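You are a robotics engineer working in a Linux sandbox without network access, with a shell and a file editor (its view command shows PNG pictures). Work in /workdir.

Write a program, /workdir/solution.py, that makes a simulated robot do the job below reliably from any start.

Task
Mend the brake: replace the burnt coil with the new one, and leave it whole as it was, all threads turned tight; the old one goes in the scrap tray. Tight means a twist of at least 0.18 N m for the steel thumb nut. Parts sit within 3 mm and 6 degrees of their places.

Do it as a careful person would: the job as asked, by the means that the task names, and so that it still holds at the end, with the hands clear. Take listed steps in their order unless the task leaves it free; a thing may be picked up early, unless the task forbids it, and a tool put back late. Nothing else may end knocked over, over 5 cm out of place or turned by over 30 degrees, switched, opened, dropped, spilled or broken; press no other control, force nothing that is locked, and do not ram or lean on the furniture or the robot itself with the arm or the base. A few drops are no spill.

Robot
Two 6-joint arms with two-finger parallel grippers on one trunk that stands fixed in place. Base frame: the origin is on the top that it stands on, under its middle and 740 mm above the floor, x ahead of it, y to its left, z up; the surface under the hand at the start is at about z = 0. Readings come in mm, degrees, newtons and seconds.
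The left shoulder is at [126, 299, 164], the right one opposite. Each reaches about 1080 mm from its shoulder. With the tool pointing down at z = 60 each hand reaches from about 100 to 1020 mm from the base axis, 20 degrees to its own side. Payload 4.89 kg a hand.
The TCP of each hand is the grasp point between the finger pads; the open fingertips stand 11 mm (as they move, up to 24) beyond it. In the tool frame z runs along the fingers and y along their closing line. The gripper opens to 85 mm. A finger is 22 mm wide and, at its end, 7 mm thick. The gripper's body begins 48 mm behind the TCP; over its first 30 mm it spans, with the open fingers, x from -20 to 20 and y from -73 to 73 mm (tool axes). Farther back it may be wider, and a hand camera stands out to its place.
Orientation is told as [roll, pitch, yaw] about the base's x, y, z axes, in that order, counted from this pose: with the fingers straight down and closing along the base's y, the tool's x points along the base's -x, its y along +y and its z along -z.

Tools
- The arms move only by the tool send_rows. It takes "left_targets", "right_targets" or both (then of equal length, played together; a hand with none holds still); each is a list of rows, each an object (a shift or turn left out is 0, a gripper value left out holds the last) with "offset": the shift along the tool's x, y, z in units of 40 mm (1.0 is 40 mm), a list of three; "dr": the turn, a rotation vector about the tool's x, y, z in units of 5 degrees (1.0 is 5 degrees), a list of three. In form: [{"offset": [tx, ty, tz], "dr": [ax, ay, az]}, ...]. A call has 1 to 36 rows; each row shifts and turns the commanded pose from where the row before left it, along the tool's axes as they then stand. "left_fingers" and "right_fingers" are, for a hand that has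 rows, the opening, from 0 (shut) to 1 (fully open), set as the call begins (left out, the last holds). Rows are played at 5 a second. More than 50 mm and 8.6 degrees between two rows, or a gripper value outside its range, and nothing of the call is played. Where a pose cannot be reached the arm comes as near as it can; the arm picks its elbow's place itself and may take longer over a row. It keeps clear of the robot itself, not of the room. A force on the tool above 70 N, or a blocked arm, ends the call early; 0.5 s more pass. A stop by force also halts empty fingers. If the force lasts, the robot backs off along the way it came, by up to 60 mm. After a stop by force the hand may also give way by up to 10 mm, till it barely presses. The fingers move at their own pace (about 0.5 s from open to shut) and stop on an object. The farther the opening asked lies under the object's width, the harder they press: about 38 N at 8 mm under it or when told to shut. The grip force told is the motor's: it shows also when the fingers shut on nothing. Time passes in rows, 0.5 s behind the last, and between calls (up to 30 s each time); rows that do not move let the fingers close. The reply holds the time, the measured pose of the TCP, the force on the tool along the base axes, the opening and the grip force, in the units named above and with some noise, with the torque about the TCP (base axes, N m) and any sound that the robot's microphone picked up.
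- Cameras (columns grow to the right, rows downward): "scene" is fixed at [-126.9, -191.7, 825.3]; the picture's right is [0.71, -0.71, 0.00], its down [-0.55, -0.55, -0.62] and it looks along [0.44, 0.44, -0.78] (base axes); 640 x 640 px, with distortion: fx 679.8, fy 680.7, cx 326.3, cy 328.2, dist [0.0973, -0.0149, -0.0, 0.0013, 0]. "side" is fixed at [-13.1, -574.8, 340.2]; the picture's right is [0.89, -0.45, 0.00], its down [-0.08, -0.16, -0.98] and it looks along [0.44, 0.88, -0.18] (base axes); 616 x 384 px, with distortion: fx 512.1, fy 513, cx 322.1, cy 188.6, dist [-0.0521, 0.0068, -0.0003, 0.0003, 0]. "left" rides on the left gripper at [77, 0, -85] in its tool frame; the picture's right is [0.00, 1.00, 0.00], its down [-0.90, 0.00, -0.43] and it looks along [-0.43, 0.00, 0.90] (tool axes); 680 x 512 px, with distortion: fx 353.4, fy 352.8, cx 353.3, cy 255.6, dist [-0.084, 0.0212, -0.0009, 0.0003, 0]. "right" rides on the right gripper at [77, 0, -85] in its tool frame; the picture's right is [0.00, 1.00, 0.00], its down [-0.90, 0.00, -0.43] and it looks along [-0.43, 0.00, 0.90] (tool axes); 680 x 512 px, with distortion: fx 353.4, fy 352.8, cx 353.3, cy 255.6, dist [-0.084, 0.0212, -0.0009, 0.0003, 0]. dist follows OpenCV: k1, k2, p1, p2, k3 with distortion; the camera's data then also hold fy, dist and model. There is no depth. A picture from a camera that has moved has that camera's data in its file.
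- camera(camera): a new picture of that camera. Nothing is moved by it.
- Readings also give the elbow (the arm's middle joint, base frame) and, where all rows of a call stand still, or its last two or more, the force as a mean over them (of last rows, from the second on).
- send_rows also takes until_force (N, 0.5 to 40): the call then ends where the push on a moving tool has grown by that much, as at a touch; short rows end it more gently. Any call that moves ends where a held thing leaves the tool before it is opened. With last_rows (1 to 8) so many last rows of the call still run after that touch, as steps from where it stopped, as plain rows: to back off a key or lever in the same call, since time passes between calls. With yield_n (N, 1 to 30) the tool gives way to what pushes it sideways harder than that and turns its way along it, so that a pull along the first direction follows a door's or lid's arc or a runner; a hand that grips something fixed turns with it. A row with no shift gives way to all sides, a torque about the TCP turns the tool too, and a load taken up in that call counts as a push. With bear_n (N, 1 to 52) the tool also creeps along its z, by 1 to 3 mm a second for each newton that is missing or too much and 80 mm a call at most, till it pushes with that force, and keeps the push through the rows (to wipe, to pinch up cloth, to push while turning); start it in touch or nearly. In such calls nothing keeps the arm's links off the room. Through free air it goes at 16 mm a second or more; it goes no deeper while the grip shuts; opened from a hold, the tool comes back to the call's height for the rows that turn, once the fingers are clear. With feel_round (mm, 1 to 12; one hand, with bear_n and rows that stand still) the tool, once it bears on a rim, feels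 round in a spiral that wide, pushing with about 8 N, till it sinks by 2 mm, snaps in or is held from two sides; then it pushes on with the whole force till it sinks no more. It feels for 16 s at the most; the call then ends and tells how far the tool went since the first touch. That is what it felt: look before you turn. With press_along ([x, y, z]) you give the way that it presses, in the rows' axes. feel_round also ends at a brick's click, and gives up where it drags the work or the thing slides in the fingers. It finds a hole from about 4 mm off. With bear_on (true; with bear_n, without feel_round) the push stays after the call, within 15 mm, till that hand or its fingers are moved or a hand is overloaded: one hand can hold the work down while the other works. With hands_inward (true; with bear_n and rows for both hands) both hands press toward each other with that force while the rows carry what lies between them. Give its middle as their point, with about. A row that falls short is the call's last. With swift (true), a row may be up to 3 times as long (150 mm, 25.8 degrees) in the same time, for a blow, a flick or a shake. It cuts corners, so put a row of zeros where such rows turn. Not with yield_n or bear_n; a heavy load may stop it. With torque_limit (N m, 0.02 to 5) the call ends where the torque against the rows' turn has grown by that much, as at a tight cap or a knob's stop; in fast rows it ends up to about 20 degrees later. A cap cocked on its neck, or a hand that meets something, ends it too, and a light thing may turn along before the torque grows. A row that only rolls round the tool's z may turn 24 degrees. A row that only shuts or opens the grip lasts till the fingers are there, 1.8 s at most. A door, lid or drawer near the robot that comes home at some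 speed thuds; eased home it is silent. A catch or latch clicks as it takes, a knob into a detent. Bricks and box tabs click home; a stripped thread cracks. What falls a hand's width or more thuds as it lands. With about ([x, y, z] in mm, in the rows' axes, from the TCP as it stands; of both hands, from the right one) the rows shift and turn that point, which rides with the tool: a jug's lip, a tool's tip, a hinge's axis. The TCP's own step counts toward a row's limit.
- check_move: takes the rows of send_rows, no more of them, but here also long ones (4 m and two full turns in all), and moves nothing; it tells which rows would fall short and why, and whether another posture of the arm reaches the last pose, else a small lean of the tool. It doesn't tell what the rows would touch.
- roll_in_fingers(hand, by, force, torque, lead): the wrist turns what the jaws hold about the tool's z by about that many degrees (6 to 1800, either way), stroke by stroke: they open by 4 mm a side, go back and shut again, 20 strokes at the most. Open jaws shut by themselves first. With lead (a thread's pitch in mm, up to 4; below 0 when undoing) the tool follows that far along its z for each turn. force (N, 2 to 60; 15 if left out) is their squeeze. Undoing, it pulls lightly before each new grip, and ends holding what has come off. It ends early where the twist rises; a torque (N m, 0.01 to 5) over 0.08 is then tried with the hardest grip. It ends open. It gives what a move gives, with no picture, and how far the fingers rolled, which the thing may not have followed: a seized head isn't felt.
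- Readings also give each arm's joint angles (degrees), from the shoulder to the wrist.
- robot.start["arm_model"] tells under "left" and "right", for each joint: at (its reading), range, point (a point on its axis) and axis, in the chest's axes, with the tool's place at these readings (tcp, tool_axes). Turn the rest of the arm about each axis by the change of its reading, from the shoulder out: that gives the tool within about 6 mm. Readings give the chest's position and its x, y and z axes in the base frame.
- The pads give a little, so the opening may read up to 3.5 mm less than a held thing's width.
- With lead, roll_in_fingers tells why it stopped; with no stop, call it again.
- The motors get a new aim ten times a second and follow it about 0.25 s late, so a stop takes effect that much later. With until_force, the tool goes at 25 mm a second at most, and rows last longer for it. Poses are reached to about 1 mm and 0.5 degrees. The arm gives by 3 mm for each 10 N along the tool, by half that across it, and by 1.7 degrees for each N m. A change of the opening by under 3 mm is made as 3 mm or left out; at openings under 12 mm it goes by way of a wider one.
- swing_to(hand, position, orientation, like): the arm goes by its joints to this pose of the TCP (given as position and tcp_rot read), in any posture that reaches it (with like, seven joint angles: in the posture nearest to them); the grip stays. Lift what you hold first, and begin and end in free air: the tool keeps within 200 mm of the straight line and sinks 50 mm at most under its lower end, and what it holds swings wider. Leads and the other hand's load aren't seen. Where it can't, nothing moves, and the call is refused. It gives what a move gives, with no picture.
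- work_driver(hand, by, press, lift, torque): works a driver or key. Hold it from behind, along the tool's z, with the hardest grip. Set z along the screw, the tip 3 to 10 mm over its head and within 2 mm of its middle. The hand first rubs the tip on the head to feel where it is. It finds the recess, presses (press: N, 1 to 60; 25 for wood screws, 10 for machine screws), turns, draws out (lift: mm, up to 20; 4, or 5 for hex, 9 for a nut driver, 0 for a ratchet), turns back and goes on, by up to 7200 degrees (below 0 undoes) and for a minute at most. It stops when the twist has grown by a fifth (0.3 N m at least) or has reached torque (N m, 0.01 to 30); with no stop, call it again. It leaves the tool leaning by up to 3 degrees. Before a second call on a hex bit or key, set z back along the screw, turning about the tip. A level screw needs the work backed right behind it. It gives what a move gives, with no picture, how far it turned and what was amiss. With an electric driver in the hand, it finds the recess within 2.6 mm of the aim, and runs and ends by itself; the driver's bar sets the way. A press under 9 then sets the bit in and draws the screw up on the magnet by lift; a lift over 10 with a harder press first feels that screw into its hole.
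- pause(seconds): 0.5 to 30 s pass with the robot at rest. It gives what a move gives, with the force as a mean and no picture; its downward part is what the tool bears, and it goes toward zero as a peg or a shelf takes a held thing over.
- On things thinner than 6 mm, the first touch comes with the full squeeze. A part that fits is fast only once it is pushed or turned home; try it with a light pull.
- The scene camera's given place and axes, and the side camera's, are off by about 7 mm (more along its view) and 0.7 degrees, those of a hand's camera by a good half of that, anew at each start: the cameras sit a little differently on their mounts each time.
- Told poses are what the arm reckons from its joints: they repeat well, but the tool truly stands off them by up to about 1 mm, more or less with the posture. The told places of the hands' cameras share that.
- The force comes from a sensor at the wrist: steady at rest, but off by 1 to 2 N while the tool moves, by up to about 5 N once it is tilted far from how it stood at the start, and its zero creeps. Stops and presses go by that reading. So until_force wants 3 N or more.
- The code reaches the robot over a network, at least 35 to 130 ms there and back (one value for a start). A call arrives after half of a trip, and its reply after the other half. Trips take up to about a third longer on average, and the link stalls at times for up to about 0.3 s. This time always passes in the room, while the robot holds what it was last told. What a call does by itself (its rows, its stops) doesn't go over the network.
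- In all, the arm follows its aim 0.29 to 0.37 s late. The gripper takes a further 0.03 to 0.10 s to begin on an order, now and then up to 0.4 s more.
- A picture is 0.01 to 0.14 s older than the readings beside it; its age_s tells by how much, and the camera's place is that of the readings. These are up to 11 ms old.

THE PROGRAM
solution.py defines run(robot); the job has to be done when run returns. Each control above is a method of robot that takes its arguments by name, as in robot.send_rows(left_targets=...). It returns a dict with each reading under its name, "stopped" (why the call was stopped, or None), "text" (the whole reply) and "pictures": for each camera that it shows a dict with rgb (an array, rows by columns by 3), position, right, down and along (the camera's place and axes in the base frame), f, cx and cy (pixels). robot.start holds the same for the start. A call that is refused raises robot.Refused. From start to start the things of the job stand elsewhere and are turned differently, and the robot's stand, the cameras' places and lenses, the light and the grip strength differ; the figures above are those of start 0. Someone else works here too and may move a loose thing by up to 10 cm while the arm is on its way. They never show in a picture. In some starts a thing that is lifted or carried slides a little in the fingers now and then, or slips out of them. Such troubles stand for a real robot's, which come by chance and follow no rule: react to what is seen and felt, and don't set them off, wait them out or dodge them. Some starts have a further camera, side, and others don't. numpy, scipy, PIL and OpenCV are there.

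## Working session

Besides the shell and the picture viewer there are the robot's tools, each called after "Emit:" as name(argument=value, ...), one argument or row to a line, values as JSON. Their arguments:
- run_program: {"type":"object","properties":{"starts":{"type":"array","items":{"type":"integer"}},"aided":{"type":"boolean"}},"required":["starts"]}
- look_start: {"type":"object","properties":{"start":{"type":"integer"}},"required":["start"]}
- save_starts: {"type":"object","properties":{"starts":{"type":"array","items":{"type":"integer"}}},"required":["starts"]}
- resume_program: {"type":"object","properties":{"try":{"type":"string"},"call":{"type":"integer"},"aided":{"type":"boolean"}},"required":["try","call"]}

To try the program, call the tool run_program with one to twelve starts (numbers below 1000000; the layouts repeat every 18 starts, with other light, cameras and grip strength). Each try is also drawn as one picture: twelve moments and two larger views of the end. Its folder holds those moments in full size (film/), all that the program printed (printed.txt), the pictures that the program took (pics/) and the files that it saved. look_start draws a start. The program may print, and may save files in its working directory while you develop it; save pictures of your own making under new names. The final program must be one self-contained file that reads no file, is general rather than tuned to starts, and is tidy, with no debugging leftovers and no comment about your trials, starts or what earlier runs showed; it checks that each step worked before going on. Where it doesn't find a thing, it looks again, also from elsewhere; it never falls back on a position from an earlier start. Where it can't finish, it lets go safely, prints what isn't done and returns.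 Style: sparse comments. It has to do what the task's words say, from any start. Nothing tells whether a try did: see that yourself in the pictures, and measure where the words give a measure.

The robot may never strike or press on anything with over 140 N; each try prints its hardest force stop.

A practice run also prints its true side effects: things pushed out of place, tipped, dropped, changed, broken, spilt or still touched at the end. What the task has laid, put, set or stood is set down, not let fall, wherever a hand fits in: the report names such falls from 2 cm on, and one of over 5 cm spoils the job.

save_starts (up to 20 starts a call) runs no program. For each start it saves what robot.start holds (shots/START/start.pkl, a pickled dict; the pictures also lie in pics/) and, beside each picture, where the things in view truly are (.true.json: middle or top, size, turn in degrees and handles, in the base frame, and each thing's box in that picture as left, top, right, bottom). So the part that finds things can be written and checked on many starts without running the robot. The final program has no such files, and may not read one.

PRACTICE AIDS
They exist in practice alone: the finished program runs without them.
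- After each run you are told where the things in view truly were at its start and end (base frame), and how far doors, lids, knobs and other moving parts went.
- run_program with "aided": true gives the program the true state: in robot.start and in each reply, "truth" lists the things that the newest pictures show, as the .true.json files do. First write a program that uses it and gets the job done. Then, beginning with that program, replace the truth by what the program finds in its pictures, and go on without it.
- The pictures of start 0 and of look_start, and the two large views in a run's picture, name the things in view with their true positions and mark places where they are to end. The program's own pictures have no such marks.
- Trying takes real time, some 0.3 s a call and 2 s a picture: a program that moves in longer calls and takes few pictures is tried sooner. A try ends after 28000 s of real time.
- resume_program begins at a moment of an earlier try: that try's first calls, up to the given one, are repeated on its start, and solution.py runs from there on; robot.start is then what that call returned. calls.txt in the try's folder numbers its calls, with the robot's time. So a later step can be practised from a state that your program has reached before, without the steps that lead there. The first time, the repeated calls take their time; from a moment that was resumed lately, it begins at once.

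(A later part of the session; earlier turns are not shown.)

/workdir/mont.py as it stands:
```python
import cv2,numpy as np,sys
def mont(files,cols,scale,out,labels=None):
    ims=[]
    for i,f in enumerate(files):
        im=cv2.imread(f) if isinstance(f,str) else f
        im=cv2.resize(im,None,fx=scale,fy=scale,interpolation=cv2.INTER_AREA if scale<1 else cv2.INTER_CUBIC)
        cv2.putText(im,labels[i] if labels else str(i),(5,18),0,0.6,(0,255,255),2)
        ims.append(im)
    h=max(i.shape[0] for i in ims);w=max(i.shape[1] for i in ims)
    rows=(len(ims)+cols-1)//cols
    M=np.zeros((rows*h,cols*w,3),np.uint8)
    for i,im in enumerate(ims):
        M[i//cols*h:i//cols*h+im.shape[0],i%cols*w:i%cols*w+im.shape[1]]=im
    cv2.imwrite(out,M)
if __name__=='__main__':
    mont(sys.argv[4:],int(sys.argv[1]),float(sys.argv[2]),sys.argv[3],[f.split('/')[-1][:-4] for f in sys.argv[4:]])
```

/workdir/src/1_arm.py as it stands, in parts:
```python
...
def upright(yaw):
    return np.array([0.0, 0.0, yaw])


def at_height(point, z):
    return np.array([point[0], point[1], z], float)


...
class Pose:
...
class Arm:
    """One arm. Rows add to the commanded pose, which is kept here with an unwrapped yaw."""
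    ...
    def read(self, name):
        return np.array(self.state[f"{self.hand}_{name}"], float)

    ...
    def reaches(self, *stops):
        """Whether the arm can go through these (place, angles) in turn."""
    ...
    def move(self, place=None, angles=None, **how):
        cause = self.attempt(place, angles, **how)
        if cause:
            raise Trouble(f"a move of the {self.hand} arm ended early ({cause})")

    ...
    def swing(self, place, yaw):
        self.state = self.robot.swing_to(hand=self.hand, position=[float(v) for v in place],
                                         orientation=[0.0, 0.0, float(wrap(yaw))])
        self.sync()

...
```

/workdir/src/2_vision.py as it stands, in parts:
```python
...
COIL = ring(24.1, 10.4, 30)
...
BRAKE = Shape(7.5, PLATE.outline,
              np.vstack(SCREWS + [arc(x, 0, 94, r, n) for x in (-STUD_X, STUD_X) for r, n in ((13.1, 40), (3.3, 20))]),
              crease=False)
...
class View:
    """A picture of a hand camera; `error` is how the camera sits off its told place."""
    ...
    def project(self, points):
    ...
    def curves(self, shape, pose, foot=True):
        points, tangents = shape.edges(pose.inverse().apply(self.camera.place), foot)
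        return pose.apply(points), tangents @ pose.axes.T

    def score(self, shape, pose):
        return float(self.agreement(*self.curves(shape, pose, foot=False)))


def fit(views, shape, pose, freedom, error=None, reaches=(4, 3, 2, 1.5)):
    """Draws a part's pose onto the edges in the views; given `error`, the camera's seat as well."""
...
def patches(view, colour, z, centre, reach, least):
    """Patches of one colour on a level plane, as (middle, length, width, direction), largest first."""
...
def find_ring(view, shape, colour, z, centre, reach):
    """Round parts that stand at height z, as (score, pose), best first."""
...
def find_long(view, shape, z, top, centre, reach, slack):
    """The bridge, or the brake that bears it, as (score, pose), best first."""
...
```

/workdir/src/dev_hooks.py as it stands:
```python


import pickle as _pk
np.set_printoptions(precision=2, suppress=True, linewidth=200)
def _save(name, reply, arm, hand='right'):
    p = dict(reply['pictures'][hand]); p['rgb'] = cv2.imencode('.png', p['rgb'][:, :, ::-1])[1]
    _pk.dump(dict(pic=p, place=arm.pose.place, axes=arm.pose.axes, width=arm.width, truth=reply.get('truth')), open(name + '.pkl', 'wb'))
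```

```bash
cd /workdir
cat > src/t_reach.py <<'E'
def why(arm, *stops):
    path = [(arm.place, arm.angles)] + [(np.array(p, float), np.array(a, float)) for p, a in stops]
    rows = [row for a, b in zip(path, path[1:]) for row in arm.rows(a, b, 120, 30)]
    return arm.robot.check_move(**{f"{arm.hand}_targets": rows[:36]})['text']
def table(arm, name, p, z, tilts=((0,0),)):
    for t in tilts:
        print(arm.hand, name, p, t, ''.join('Y' if arm.reaches((at_height(p, 135), [*t, y]), (at_height(p, z), [*t, y])) else '.' for y in range(int(arm.heading/30)*30-150, int(arm.heading/30)*30+151, 30)), int(arm.heading/30)*30-150)
def run(robot):
    L, R = Arm(robot, 'left'), Arm(robot, 'right')
    for P, yaw in (([480,560,480],0),([250,790,540],60),([-50,800,560],120),([-292,652,560],165)): L.swing(P, yaw)
    R.move(at_height(R.place, 360)); R.move([280, 100, 200], upright(60), width=66)
    for p,z in (((149,-193),31),((129,-256),31),((150,-235),31),((170,-175),31),((205,427),27),((225,430),27),((94,276),27)):
        print(p, why(R,(at_height(p,135),upright(90)),(at_height(p,z),upright(90)))[:330]); table(R,'',p,z)
    for p in ((205,427),(94,276)): table(R,'',p,35,((0,15),(0,-15),(15,0),(-15,0)))
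    R.move([280,100,400]);
    for P, yaw in (([480,-400,480],0),([250,-760,540],-60),([-50,-780,560],-120)): R.swing(P, yaw); print(R.read('joint angles'))
    for P, yaw in (([-50,800,560],120),([250,790,540],60),([480,560,480],0),([330,200,350],-30)): L.swing(P, yaw)
    L.move([280,100,200],upright(-60),width=66)
    for p,z in (((149,-193),31),((129,-256),31),((205,427),27),((225,430),27),((94,276),27),((250,520),27),((175,289),27)):
        print(p, why(L,(at_height(p,135),upright(-90)),(at_height(p,z),upright(-90)))[:230]); table(L,'',p,z)
E
cat src/1_arm.py src/2_vision.py src/dev_hooks.py src/t_reach.py > solution.py; python3 -c "import solution"
```

```text
(no output)
```

Emit:
run_program(
  starts=[16],
)

```text
start 16: the program ran to its end; ended at 65 s after 271 calls; force stops 0; side effects: none; picture: runs/012_start16/film.png
truly, at the start (base frame, mm): spool brake body middle [225.0, 150.0, 43.0], turned -90.0 degrees; new coil middle [205.0, 427.0, 15.0], turned -94.0 degrees; steel coil shell middle [225.0, 150.0, 37.0], turned -90.0 degrees; lined brake disc middle [225.0, 150.0, 60.0], turned -90.0 degrees; orange brake bridge middle [225.0, 150.0, 73.0], turned -90.0 degrees; steel thumb nut middle [225.0, 205.0, 86.0], turned -90.0 degrees; steel thumb nut middle [225.0, 95.0, 86.0], turned -90.0 degrees; scrap tray top [156.0, -154.0, 4.0], turned -62.0 degrees; leaflet middle [572.0, 181.0, 133.0], turned -85.0 degrees
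truly, at the end (base frame, mm): spool brake body middle [225.0, 150.0, 43.0], turned -90.0 degrees; new coil middle [205.0, 427.0, 15.0], turned -94.0 degrees; steel coil shell middle [225.0, 150.0, 37.0], turned -90.0 degrees; lined brake disc middle [225.0, 150.0, 60.0], turned -90.0 degrees; orange brake bridge middle [225.0, 150.0, 73.0], turned -90.0 degrees; steel thumb nut middle [225.0, 205.0, 86.0], turned -90.0 degrees; steel thumb nut middle [225.0, 95.0, 86.0], turned -90.0 degrees; scrap tray top [156.0, -154.0, 4.0], turned -62.0 degrees; leaflet middle [572.0, 181.0, 133.0], turned -85.0 degrees; scrap tray middle [156.0, -154.0, 14.0], turned -62.0 degrees
meet the other arm; short by 26.0 mm and 2.0 degrees; no clear posture reaches the last pose from here)
right  (205, 427) (0, 0) ........... -120
(225, 430) right hand would fall short: row 4 (row 4: the arm would meet the robot's body; short by 18.0 mm and 0.0 degrees; no clear posture reaches the last pose from here; it does with the tool turned by [11.0, 11.0, 0.0] degrees about the base axes)
right  (225, 430) (0, 0) ......Y.YYY -120
(94, 276) every row is in reach
right  (94, 276) (0, 0) ......YYY.. -120
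right  (205, 427) (0, 15) ........... -120
right  (205, 427) (0, -15) .........YY -120
right  (205, 427) (15, 0) .....YY.... -120
right  (205, 427) (-15, 0) ..........Y -120
right  (94, 276) (0, 15) .YYY....... -120
right  (94, 276) (0, -15) ......YYYY. -120
right  (94, 276) (15, 0) ...YYYYYY.. -120
right  (94, 276) (-15, 0) .......YYYY -120
[-15.9  -9.3   0.   78.6  69.4  90.  -15.7]
[-81.1  -9.8   0.   69.2  59.4  89.8 -21. ]
[-128.2   -9.9    0.    65.8   55.8   89.6   -8.2]
(149, -193) every row is in reach
left  (149, -193) (0, 0) YYYYYYYYYY. -180
(129, -256) every row is in reach
left  (129, -256) (0, 0) YYYYYYYYYY. -180
(205, 427) left hand would fall short: row 3, 4 (row 3: the arm would meet the robot's body; short by 117.0 mm and 11.0 degrees; no clear posture reaches the last pose from here)
left  (205, 427) (0, 0) ........... -180
(225, 430) left hand would fall short: row 3, 4 (row 3: the arm would meet the robot's body; short by 101.0 mm and 9.0 degrees; no clear posture reaches the last pose from here; it does with the tool turned by [0.0, 30.0, 0.0] degrees about 
left  (225, 430) (0, 0) ........... -180
(94, 276) left hand would fall short: row 3, 4 (row 3: the arm would meet the robot's body; short by 59.0 mm and 7.0 degrees; no clear posture reaches the last pose from here; it does with the tool turned by [21.0, 21.0, 0.0] degrees about 
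left  (94, 276) (0, 0) ........... -180
(250, 520) left hand would fall short: row 3, 4, 5 (row 3: the arm would meet the robot's body; short by 4.0 mm and 0.0 degrees; no clear posture reaches the last pose from here; it does with the tool turned by [0.0, 15.0, 0.0] degrees about
left  (250, 520) (0, 0) ........... -180
(175, 289) left hand would fall short: row 2, 3 (row 2: the arm would meet the robot's body; short by 32.0 mm and 4.0 degrees; no clear posture reaches the last pose from here; it does with the tool turned by [11.0, 11.0, 0.0] degrees about 
left  (175, 289) (0, 0) ........... -180
```

```bash
cd /workdir; head -22 $(ls -d runs/* | tail -1)/printed.txt
```

```text
(149, -193) right hand would fall short: row 4 (row 4: the arm would meet the robot's body; short by 3.0 mm and 0.0 degrees; no clear posture reaches the last pose from here; it does with the tool turned by [-11.0, -11.0, 0.0] degrees about the base axes)
right  (149, -193) (0, 0) ........... -120
(129, -256) right hand would fall short: row 4, 5 (row 4: the arm would meet the robot's body; short by 25.0 mm and 2.0 degrees; no clear posture reaches the last pose from here; it does with the tool turned by [-15.0, 0.0, 0.0] degrees about the base axes)
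right  (129, -256) (0, 0) ........... -120
(150, -235) right hand would fall short: row 5 (row 5: the arm would meet the robot's body; short by 52.0 mm and 0.0 degrees; no clear posture reaches the last pose from here; it does with the tool turned by [0.0, -15.0, 0.0] degrees about the base axes)
right  (150, -235) (0, 0) ........... -120
(170, -175) every row is in reach
right  (170, -175) (0, 0) YYYYYYYYYYY -120
(205, 427) right hand would fall short: row 3, 4 (row 3: the arm would meet the other arm; short by 26.0 mm and 2.0 degrees; no clear posture reaches the last pose from here)
right  (205, 427) (0, 0) ........... -120
(225, 430) right hand would fall short: row 4 (row 4: the arm would meet the robot's body; short by 18.0 mm and 0.0 degrees; no clear posture reaches the last pose from here; it does with the tool turned by [11.0, 11.0, 0.0] degrees about the base axes)
right  (225, 430) (0, 0) ......Y.YYY -120
(94, 276) every row is in reach
right  (94, 276) (0, 0) ......YYY.. -120
right  (205, 427) (0, 15) ........... -120
right  (205, 427) (0, -15) .........YY -120
right  (205, 427) (15, 0) .....YY.... -120
right  (205, 427) (-15, 0) ..........Y -120
right  (94, 276) (0, 15) .YYY....... -120
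right  (94, 276) (0, -15) ......YYYY. -120
right  (94, 276) (15, 0) ...YYYYYY.. -120
right  (94, 276) (-15, 0) .......YYYY -120
```

```bash
cd /workdir
cat > tl.py <<'E'
import pickle,sys,glob,time
exec(open('src/1_arm.py').read()+open('src/2_vision.py').read())
np.set_printoptions(precision=2,suppress=True,linewidth=200)
from mont import mont
def load(f,err=np.zeros(6)):
    d=pickle.load(open(f,'rb')); p=d['pic']; p['rgb']=cv2.imdecode(p['rgb'],1)[:,:,::-1].copy()
    v=View(p,Pose(d['place'],d['axes']),d['width'],d.get('error',err)); v.d=d; v.truth=[q for q in d['truth'] or [] if 'centre' in q]
    return v
def tr(v,name): return [q for q in v.truth if name in q['name']]
def draw(v,items=(),scale=1,hid=False):
    im=cv2.resize(v.lens['rgb'][:,:,::-1],None,fx=scale,fy=scale,interpolation=cv2.INTER_CUBIC)
    if hid: im[cv2.resize(v.hidden,None,fx=scale,fy=scale)>0,0]=160
    for sh,po in items:
        for u in v.project(v.curves(sh,po)[0]): cv2.circle(im,tuple(np.int32(((u+.5)*scale-.5)*16)),8,(0,255,255),-1,cv2.LINE_AA,4)
    return im
E
cat > t3.py <<'E'
from tl import *
ims=[]
for s in (0,1,2,3,4,9,11,13,14,16):
    D=f'runs/011_start{s}/'; t=time.time()
    S=[load(D+n+'.pkl') for n in('s0','s1')]; T={q['name']:q for v in S for q in v.truth}
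    B=sorted([f for v in S for f in find_long(v,BRAKE,0,78,(300,100),450,10)],key=lambda i:-i[0])
    C=sorted([f for v in S for f in find_ring(v,COIL,'white',0,(300,100),450)],key=lambda i:-i[0])
    P=[p for v in S for p in patches(v,'red',26,(300,0),450,3000)]
    print(s,'brake',[round(b[0],2) for b in B],B[0][1].place[:2]-T['spool brake body']['centre'][:2],round(B[0][1].yaw,1),'coil',[round(b[0],2) for b in C],C[0][1].place[:2]-T['new coil']['centre'][:2],'tray',[(p[0]-T['scrap tray']['centre'][:2],int(p[1]),int(p[2])) for p in P],round(time.time()-t,1))
    V=[load(D+f'c{k}.pkl') for k in range(5)]
    pose,err=fit(S,BRAKE,B[0][1],[3,3,.5,0,0,1],np.zeros(6),(3,2))
    pose,err=fit(S+V,BRAKE,pose,[3,3,1,.1,.1,1],err,(10,7,4,3,2,1.5))
    print('    cal',err,pose.place-[*T['spool brake body']['centre'][:2],0],round(pose.yaw,2),round(pose.tilt,2),np.array([v.score(BRAKE,pose) for v in S+V]),round(time.time()-t,1))
    ims.append(draw(V[s%5],[(BRAKE,pose)],hid=True))
mont(ims[:6],3,.7,'v/a.png')
E
python3 t3.py
```

```text
0 brake [0.67] [2.99 0.45] -89.8 coil [0.96, 0.61, 0.58, 0.44, 0.34] [4.06 2.98] tray [(array([4.73, 4.55]), 132, 121), (array([6.37, 6.45]), 142, 121)] 1.0
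    cal [ 0.62 -2.43  5.81  0.27 -0.34  0.15] [-0.61  0.52 -0.3 ] -90.04 0.07 [0.6  0.75 0.78 0.79 0.69 0.78 0.71] 1.6
1 brake [0.67, 0.66] [ 4.03 -3.47] -89.7 coil [0.97, 0.97, 0.79, 0.61, 0.53, 0.52, 0.44, 0.33] [ 5.6  -1.17] tray [(array([8.11, 1.28]), 129, 118), (array([21.75, 65.25]), 130, 76)] 1.2
    cal [-1.62  0.14 -3.42  0.55  0.12  0.32] [ 0.8  -1.46  0.64] -89.98 0.11 [0.69 0.7  0.75 0.22 0.71 0.23 0.11] 1.8
2 brake [0.72, 0.66] [ 4.64 -1.77] -89.9 coil [0.97, 0.61, 0.47, 0.47, 0.46] [ 6.68 -0.43] tray [(array([7.73, 1.86]), 127, 118), (array([ 5.27, 25.53]), 125, 118)] 1.1
    cal [ 0.51 -1.99 -2.84  0.17 -0.07  0.08] [ 1.38  0.32 -1.24] -89.98 0.16 [0.73 0.71 0.79 0.81 0.7  0.78 0.75] 1.7
3 brake [0.74, 0.63] [-2.64  0.59] -90.5 coil [0.96, 0.95, 0.68, 0.62, 0.49, 0.45, 0.3] [-2.08  1.13] tray [(array([-0.39,  4.26]), 132, 121), (array([-2.89,  8.96]), 142, 123)] 1.2
    cal [ 0.95 -0.69  2.24 -0.3  -0.33 -0.33] [-0.53  0.04  0.13] -89.99 0.01 [0.71 0.75 0.79 0.79 0.67 0.77 0.73] 1.7
4 brake [0.64, 0.42] [-2.27 -5.51] -90.0 coil [0.97, 0.96, 0.92, 0.9, 0.78, 0.71, 0.66, 0.42, 0.32] [-2.3  -8.54] tray [(array([-2.3 , -7.89]), 132, 122), (array([9.15, 6.36]), 123, 116)] 1.2
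    cal [-2.47 -1.97  6.28 -0.22  1.07  0.11] [-2.31 -3.05 -1.06] -90.03 0.02 [0.68 0.71 0.79 0.05 0.59 0.04 0.06] 1.7
9 brake [0.7, 0.67] [-1.07 -1.89] -89.9 coil [0.96, 0.49, 0.39, 0.32] [-1.65 -0.36] tray [(array([-0.41,  0.52]), 130, 121), (array([0.26, 3.89]), 147, 121)] 1.1
    cal [ 0.4   0.53  3.98 -0.08  0.13  0.2 ] [ 0.07  0.5  -0.02] -89.99 0.05 [0.69 0.75 0.8  0.8  0.67 0.77 0.71] 1.6
11 brake [0.74, 0.7] [-2.92 -3.4 ] -90.0 coil [0.96, 0.95, 0.48, 0.4, 0.39, 0.28] [-3.72 -3.98] tray [(array([-0.85, -0.65]), 129, 120), (array([-25.25,  60.25]), 112, 85)] 1.1
    cal [ 2.72  0.5  -1.72 -0.2  -0.14 -0.02] [-1.45 -0.92 -0.78] -90.01 0.05 [0.74 0.72 0.73 0.26 0.59 0.27 0.05] 1.6
13 brake [0.7, 0.69] [-0.52  3.07] -89.8 coil [0.98, 0.75, 0.49, 0.48, 0.4, 0.39] [-2.04  3.32] tray [(array([1.63, 5.26]), 131, 122)] 1.2
    cal [-0.7   0.04  1.11 -0.16 -0.28  0.13] [ 0.2   0.99 -0.55] -90.0 0.07 [0.69 0.7  0.78 0.8  0.56 0.79 0.73] 1.7
14 brake [0.72] [ 4.58 -0.73] -90.2 coil [0.96, 0.75, 0.46] [5.44 1.16] tray [(array([6.91, 2.15]), 131, 120), (array([5.5 , 5.91]), 144, 120)] 0.8
    cal [ 0.08 -1.65  3.36  0.39 -0.15 -0.13] [ 0.29 -0.98 -0.22] -90.06 0.02 [0.59 0.74 0.78 0.8  0.68 0.79 0.75] 1.3
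16 brake [0.7, 0.63] [4.4  3.85] -90.0 coil [0.95, 0.42, 0.32] [2.32 4.91] tray [(array([5.33, 5.26]), 130, 121), (array([ 3.35, 16.23]), 137, 129)] 1.1
    cal [ 2.13 -2.5   2.46 -0.46 -0.45  0.13] [ 4.57  3.45 -0.35] -90.04 0.13 [ 0.67  0.73  0.79  0.16  0.58  0.12 -0.01] 1.7
```

```bash
cd /workdir && ls && wc -l src/* && cat src/1_arm.py
```

```text
d0.npy
lib0.py
mont.py
pics
runs
shots
show.py
solution.py
src
start0
t1.py
t2.py
t3.py
tl.py
v
vis0.py
  194 src/1_arm.py
  266 src/2_vision.py
    7 src/dev_hooks.py
   20 src/t_reach.py
   18 src/t_survey.py
  505 total
"""Replace the burnt coil of the spool brake, working with the right arm and its hand camera."""
import cv2
import numpy as np
from scipy.optimize import least_squares
from scipy.spatial.transform import Rotation

FULL_OPEN = 85.0
DOWN = np.diag([-1.0, 1.0, -1.0])
UP = np.array([0.0, 0.0, 1.0])


class Trouble(Exception):
    """A step did not work."""


class Dropped(Trouble):
    """The held part has left the fingers."""


def tool_axes(angles):
    return Rotation.from_euler("xyz", angles, degrees=True).as_matrix() @ DOWN


def turned(yaw):
    c, s = np.cos(np.radians(yaw)), np.sin(np.radians(yaw))
    return np.array([[c, -s, 0.0], [s, c, 0.0], [0.0, 0.0, 1.0]])


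def upright(yaw):
    return np.array([0.0, 0.0, yaw])


def at_height(point, z):
    return np.array([point[0], point[1], z], float)


def gap(a, b):
    return float(np.hypot(a[0] - b[0], a[1] - b[1]))


def wrap(angle, period=360.0):
    return (angle + period / 2) % period - period / 2


def tip_reach(width):
    """How far the fingertips stand beyond the TCP at this opening."""
    return 24.2 - 57.1 * (1 - np.cos(np.arcsin(width / 114.2 - 0.103)))


class Pose:
    def __init__(self, place, axes=np.eye(3)):
        self.place, self.axes = np.array(place, float), np.array(axes, float)

    def __matmul__(self, other):
        return Pose(self.apply(other.place), self.axes @ other.axes)

    def apply(self, points):
        return np.asarray(points, float) @ self.axes.T + self.place

    def inverse(self):
        return Pose(-self.axes.T @ self.place, self.axes.T)

    def nudged(self, change):
        """Shifted (mm) and turned about its origin (degrees), both along the outer axes."""
        turn = cv2.Rodrigues(np.radians(np.asarray(change[3:], float)))[0]
        return Pose(self.place + change[:3], turn @ self.axes)

    @property
    def yaw(self):
        return float(np.degrees(np.arctan2(self.axes[1, 0], self.axes[0, 0])))

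    @property
    def tilt(self):
        return float(np.degrees(np.arccos(np.clip(self.axes[2, 2], -1, 1))))


class Arm:
    """One arm. Rows add to the commanded pose, which is kept here with an unwrapped yaw."""

    def __init__(self, robot, hand):
        self.robot, self.hand, self.state = robot, hand, robot.start
        model = robot.start["arm_model"][hand]
        self.foot = np.array(model["point"][0][:2]) + robot.start["chest position"][:2]
        self.sense = np.sign(model["axis"][0][2])
        self.sync()

    def read(self, name):
        return np.array(self.state[f"{self.hand}_{name}"], float)

    @property
    def width(self):
        return float(self.read("grip_width"))

    @property
    def pose(self):
        return Pose(self.read("position"), tool_axes(self.read("tcp_rot")))

    @property
    def yaw(self):
        return self.angles[2]

    @property
    def heading(self):
        """The yaw at which the wrist is in the middle of its range."""
        return self.sense * self.read("joint angles")[0]

    def sync(self):
        self.place, self.angles = self.read("position"), self.read("tcp_rot")
        rough = self.heading - self.sense * self.read("joint angles")[6]
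        self.angles[2] = rough + wrap(self.angles[2] - rough)
        self.doubt = 1.0

    @staticmethod
    def rows(start, end, step, turn):
        shift, swing = end[0] - start[0], end[1] - start[1]
        count = max(1, int(np.ceil(max(np.linalg.norm(shift) / step, np.linalg.norm(swing) / turn))))
        axes = [tool_axes(start[1] + swing * k / count) for k in range(count + 1)]
        return [{"offset": (a.T @ shift / count / 40).tolist(),
                 "dr": (Rotation.from_matrix(a.T @ b).as_rotvec(degrees=True) / 5).tolist()}
                for a, b in zip(axes, axes[1:])]

    def reaches(self, *stops):
        """Whether the arm can go through these (place, angles) in turn."""
        path = [(self.place, self.angles)] + [(np.array(p, float), np.array(a, float)) for p, a in stops]
        rows = [row for a, b in zip(path, path[1:]) for row in self.rows(a, b, 120, 30)]
        try:
            reply = self.robot.check_move(**{f"{self.hand}_targets": rows[:36]})
        except self.robot.Refused:
            return False
        return "every row is in reach" in reply["text"]

    def attempt(self, place=None, angles=None, step=40, turn=8, width=None, rest=0, **feel):
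        """Moves in a straight line. Returns None, or what ended the move early."""
        start = (self.place.copy(), self.angles.copy())
        end = (start[0] if place is None else np.array(place, float),
               start[1] if angles is None else np.array(angles, float))
        rows = self.rows(start, end, step, turn) + [{}] * rest
        if width is not None:
            feel[f"{self.hand}_fingers"] = float(np.clip(width / FULL_OPEN, 0, 1))
        for first in range(0, len(rows), 36):
            self.state = self.robot.send_rows(**{f"{self.hand}_targets": rows[first:first + 36]}, **feel)
            cause = self.cause()
            if cause == "touch" and np.any(end[0] != start[0]):
                line = end[0] - start[0]
                part = np.clip((self.read("position") - start[0]) @ line / (line @ line), 0, 1)
                self.place, self.angles = start[0] + part * line, start[1] + part * (end[1] - start[1])
            elif cause:
                self.sync()
            if cause:
                return cause
        self.place, self.angles = end[0].copy(), end[1].copy()
        if np.linalg.norm(end[0] - start[0]) > 15:
            self.refine()
        return None

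    def refine(self):
        """Each longer move tells a little more of where the commanded pose lies."""
        error = self.read("position") - self.place
        if np.linalg.norm(error) > 3:
            self.sync()
            return
        gain = self.doubt / (self.doubt + 1)
        self.place[:2] += gain * error[:2]
        self.doubt = self.doubt * (1 - gain) + 0.003

    def cause(self):
        stopped = self.state["stopped"] or ""
        if "as much as was asked" in stopped:
            return "touch"
        if "torque grew" in stopped:
            return "twist"
        if stopped:
            return stopped
        return "out of reach" if "out of reach" in self.state["text"] else None

    def move(self, place=None, angles=None, **how):
        cause = self.attempt(place, angles, **how)
        if cause:
            raise Trouble(f"a move of the {self.hand} arm ended early ({cause})")

    def fingers(self, width):
        self.attempt(width=width)

    def swing(self, place, yaw):
        self.state = self.robot.swing_to(hand=self.hand, position=[float(v) for v in place],
                                         orientation=[0.0, 0.0, float(wrap(yaw))])
        self.sync()

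    def roll(self, by, torque):
        self.state = self.robot.roll_in_fingers(hand=self.hand, by=by, force=30, torque=torque, lead=1.0)
        self.sync()
        return "rose to the torque asked" in self.state["text"]
```

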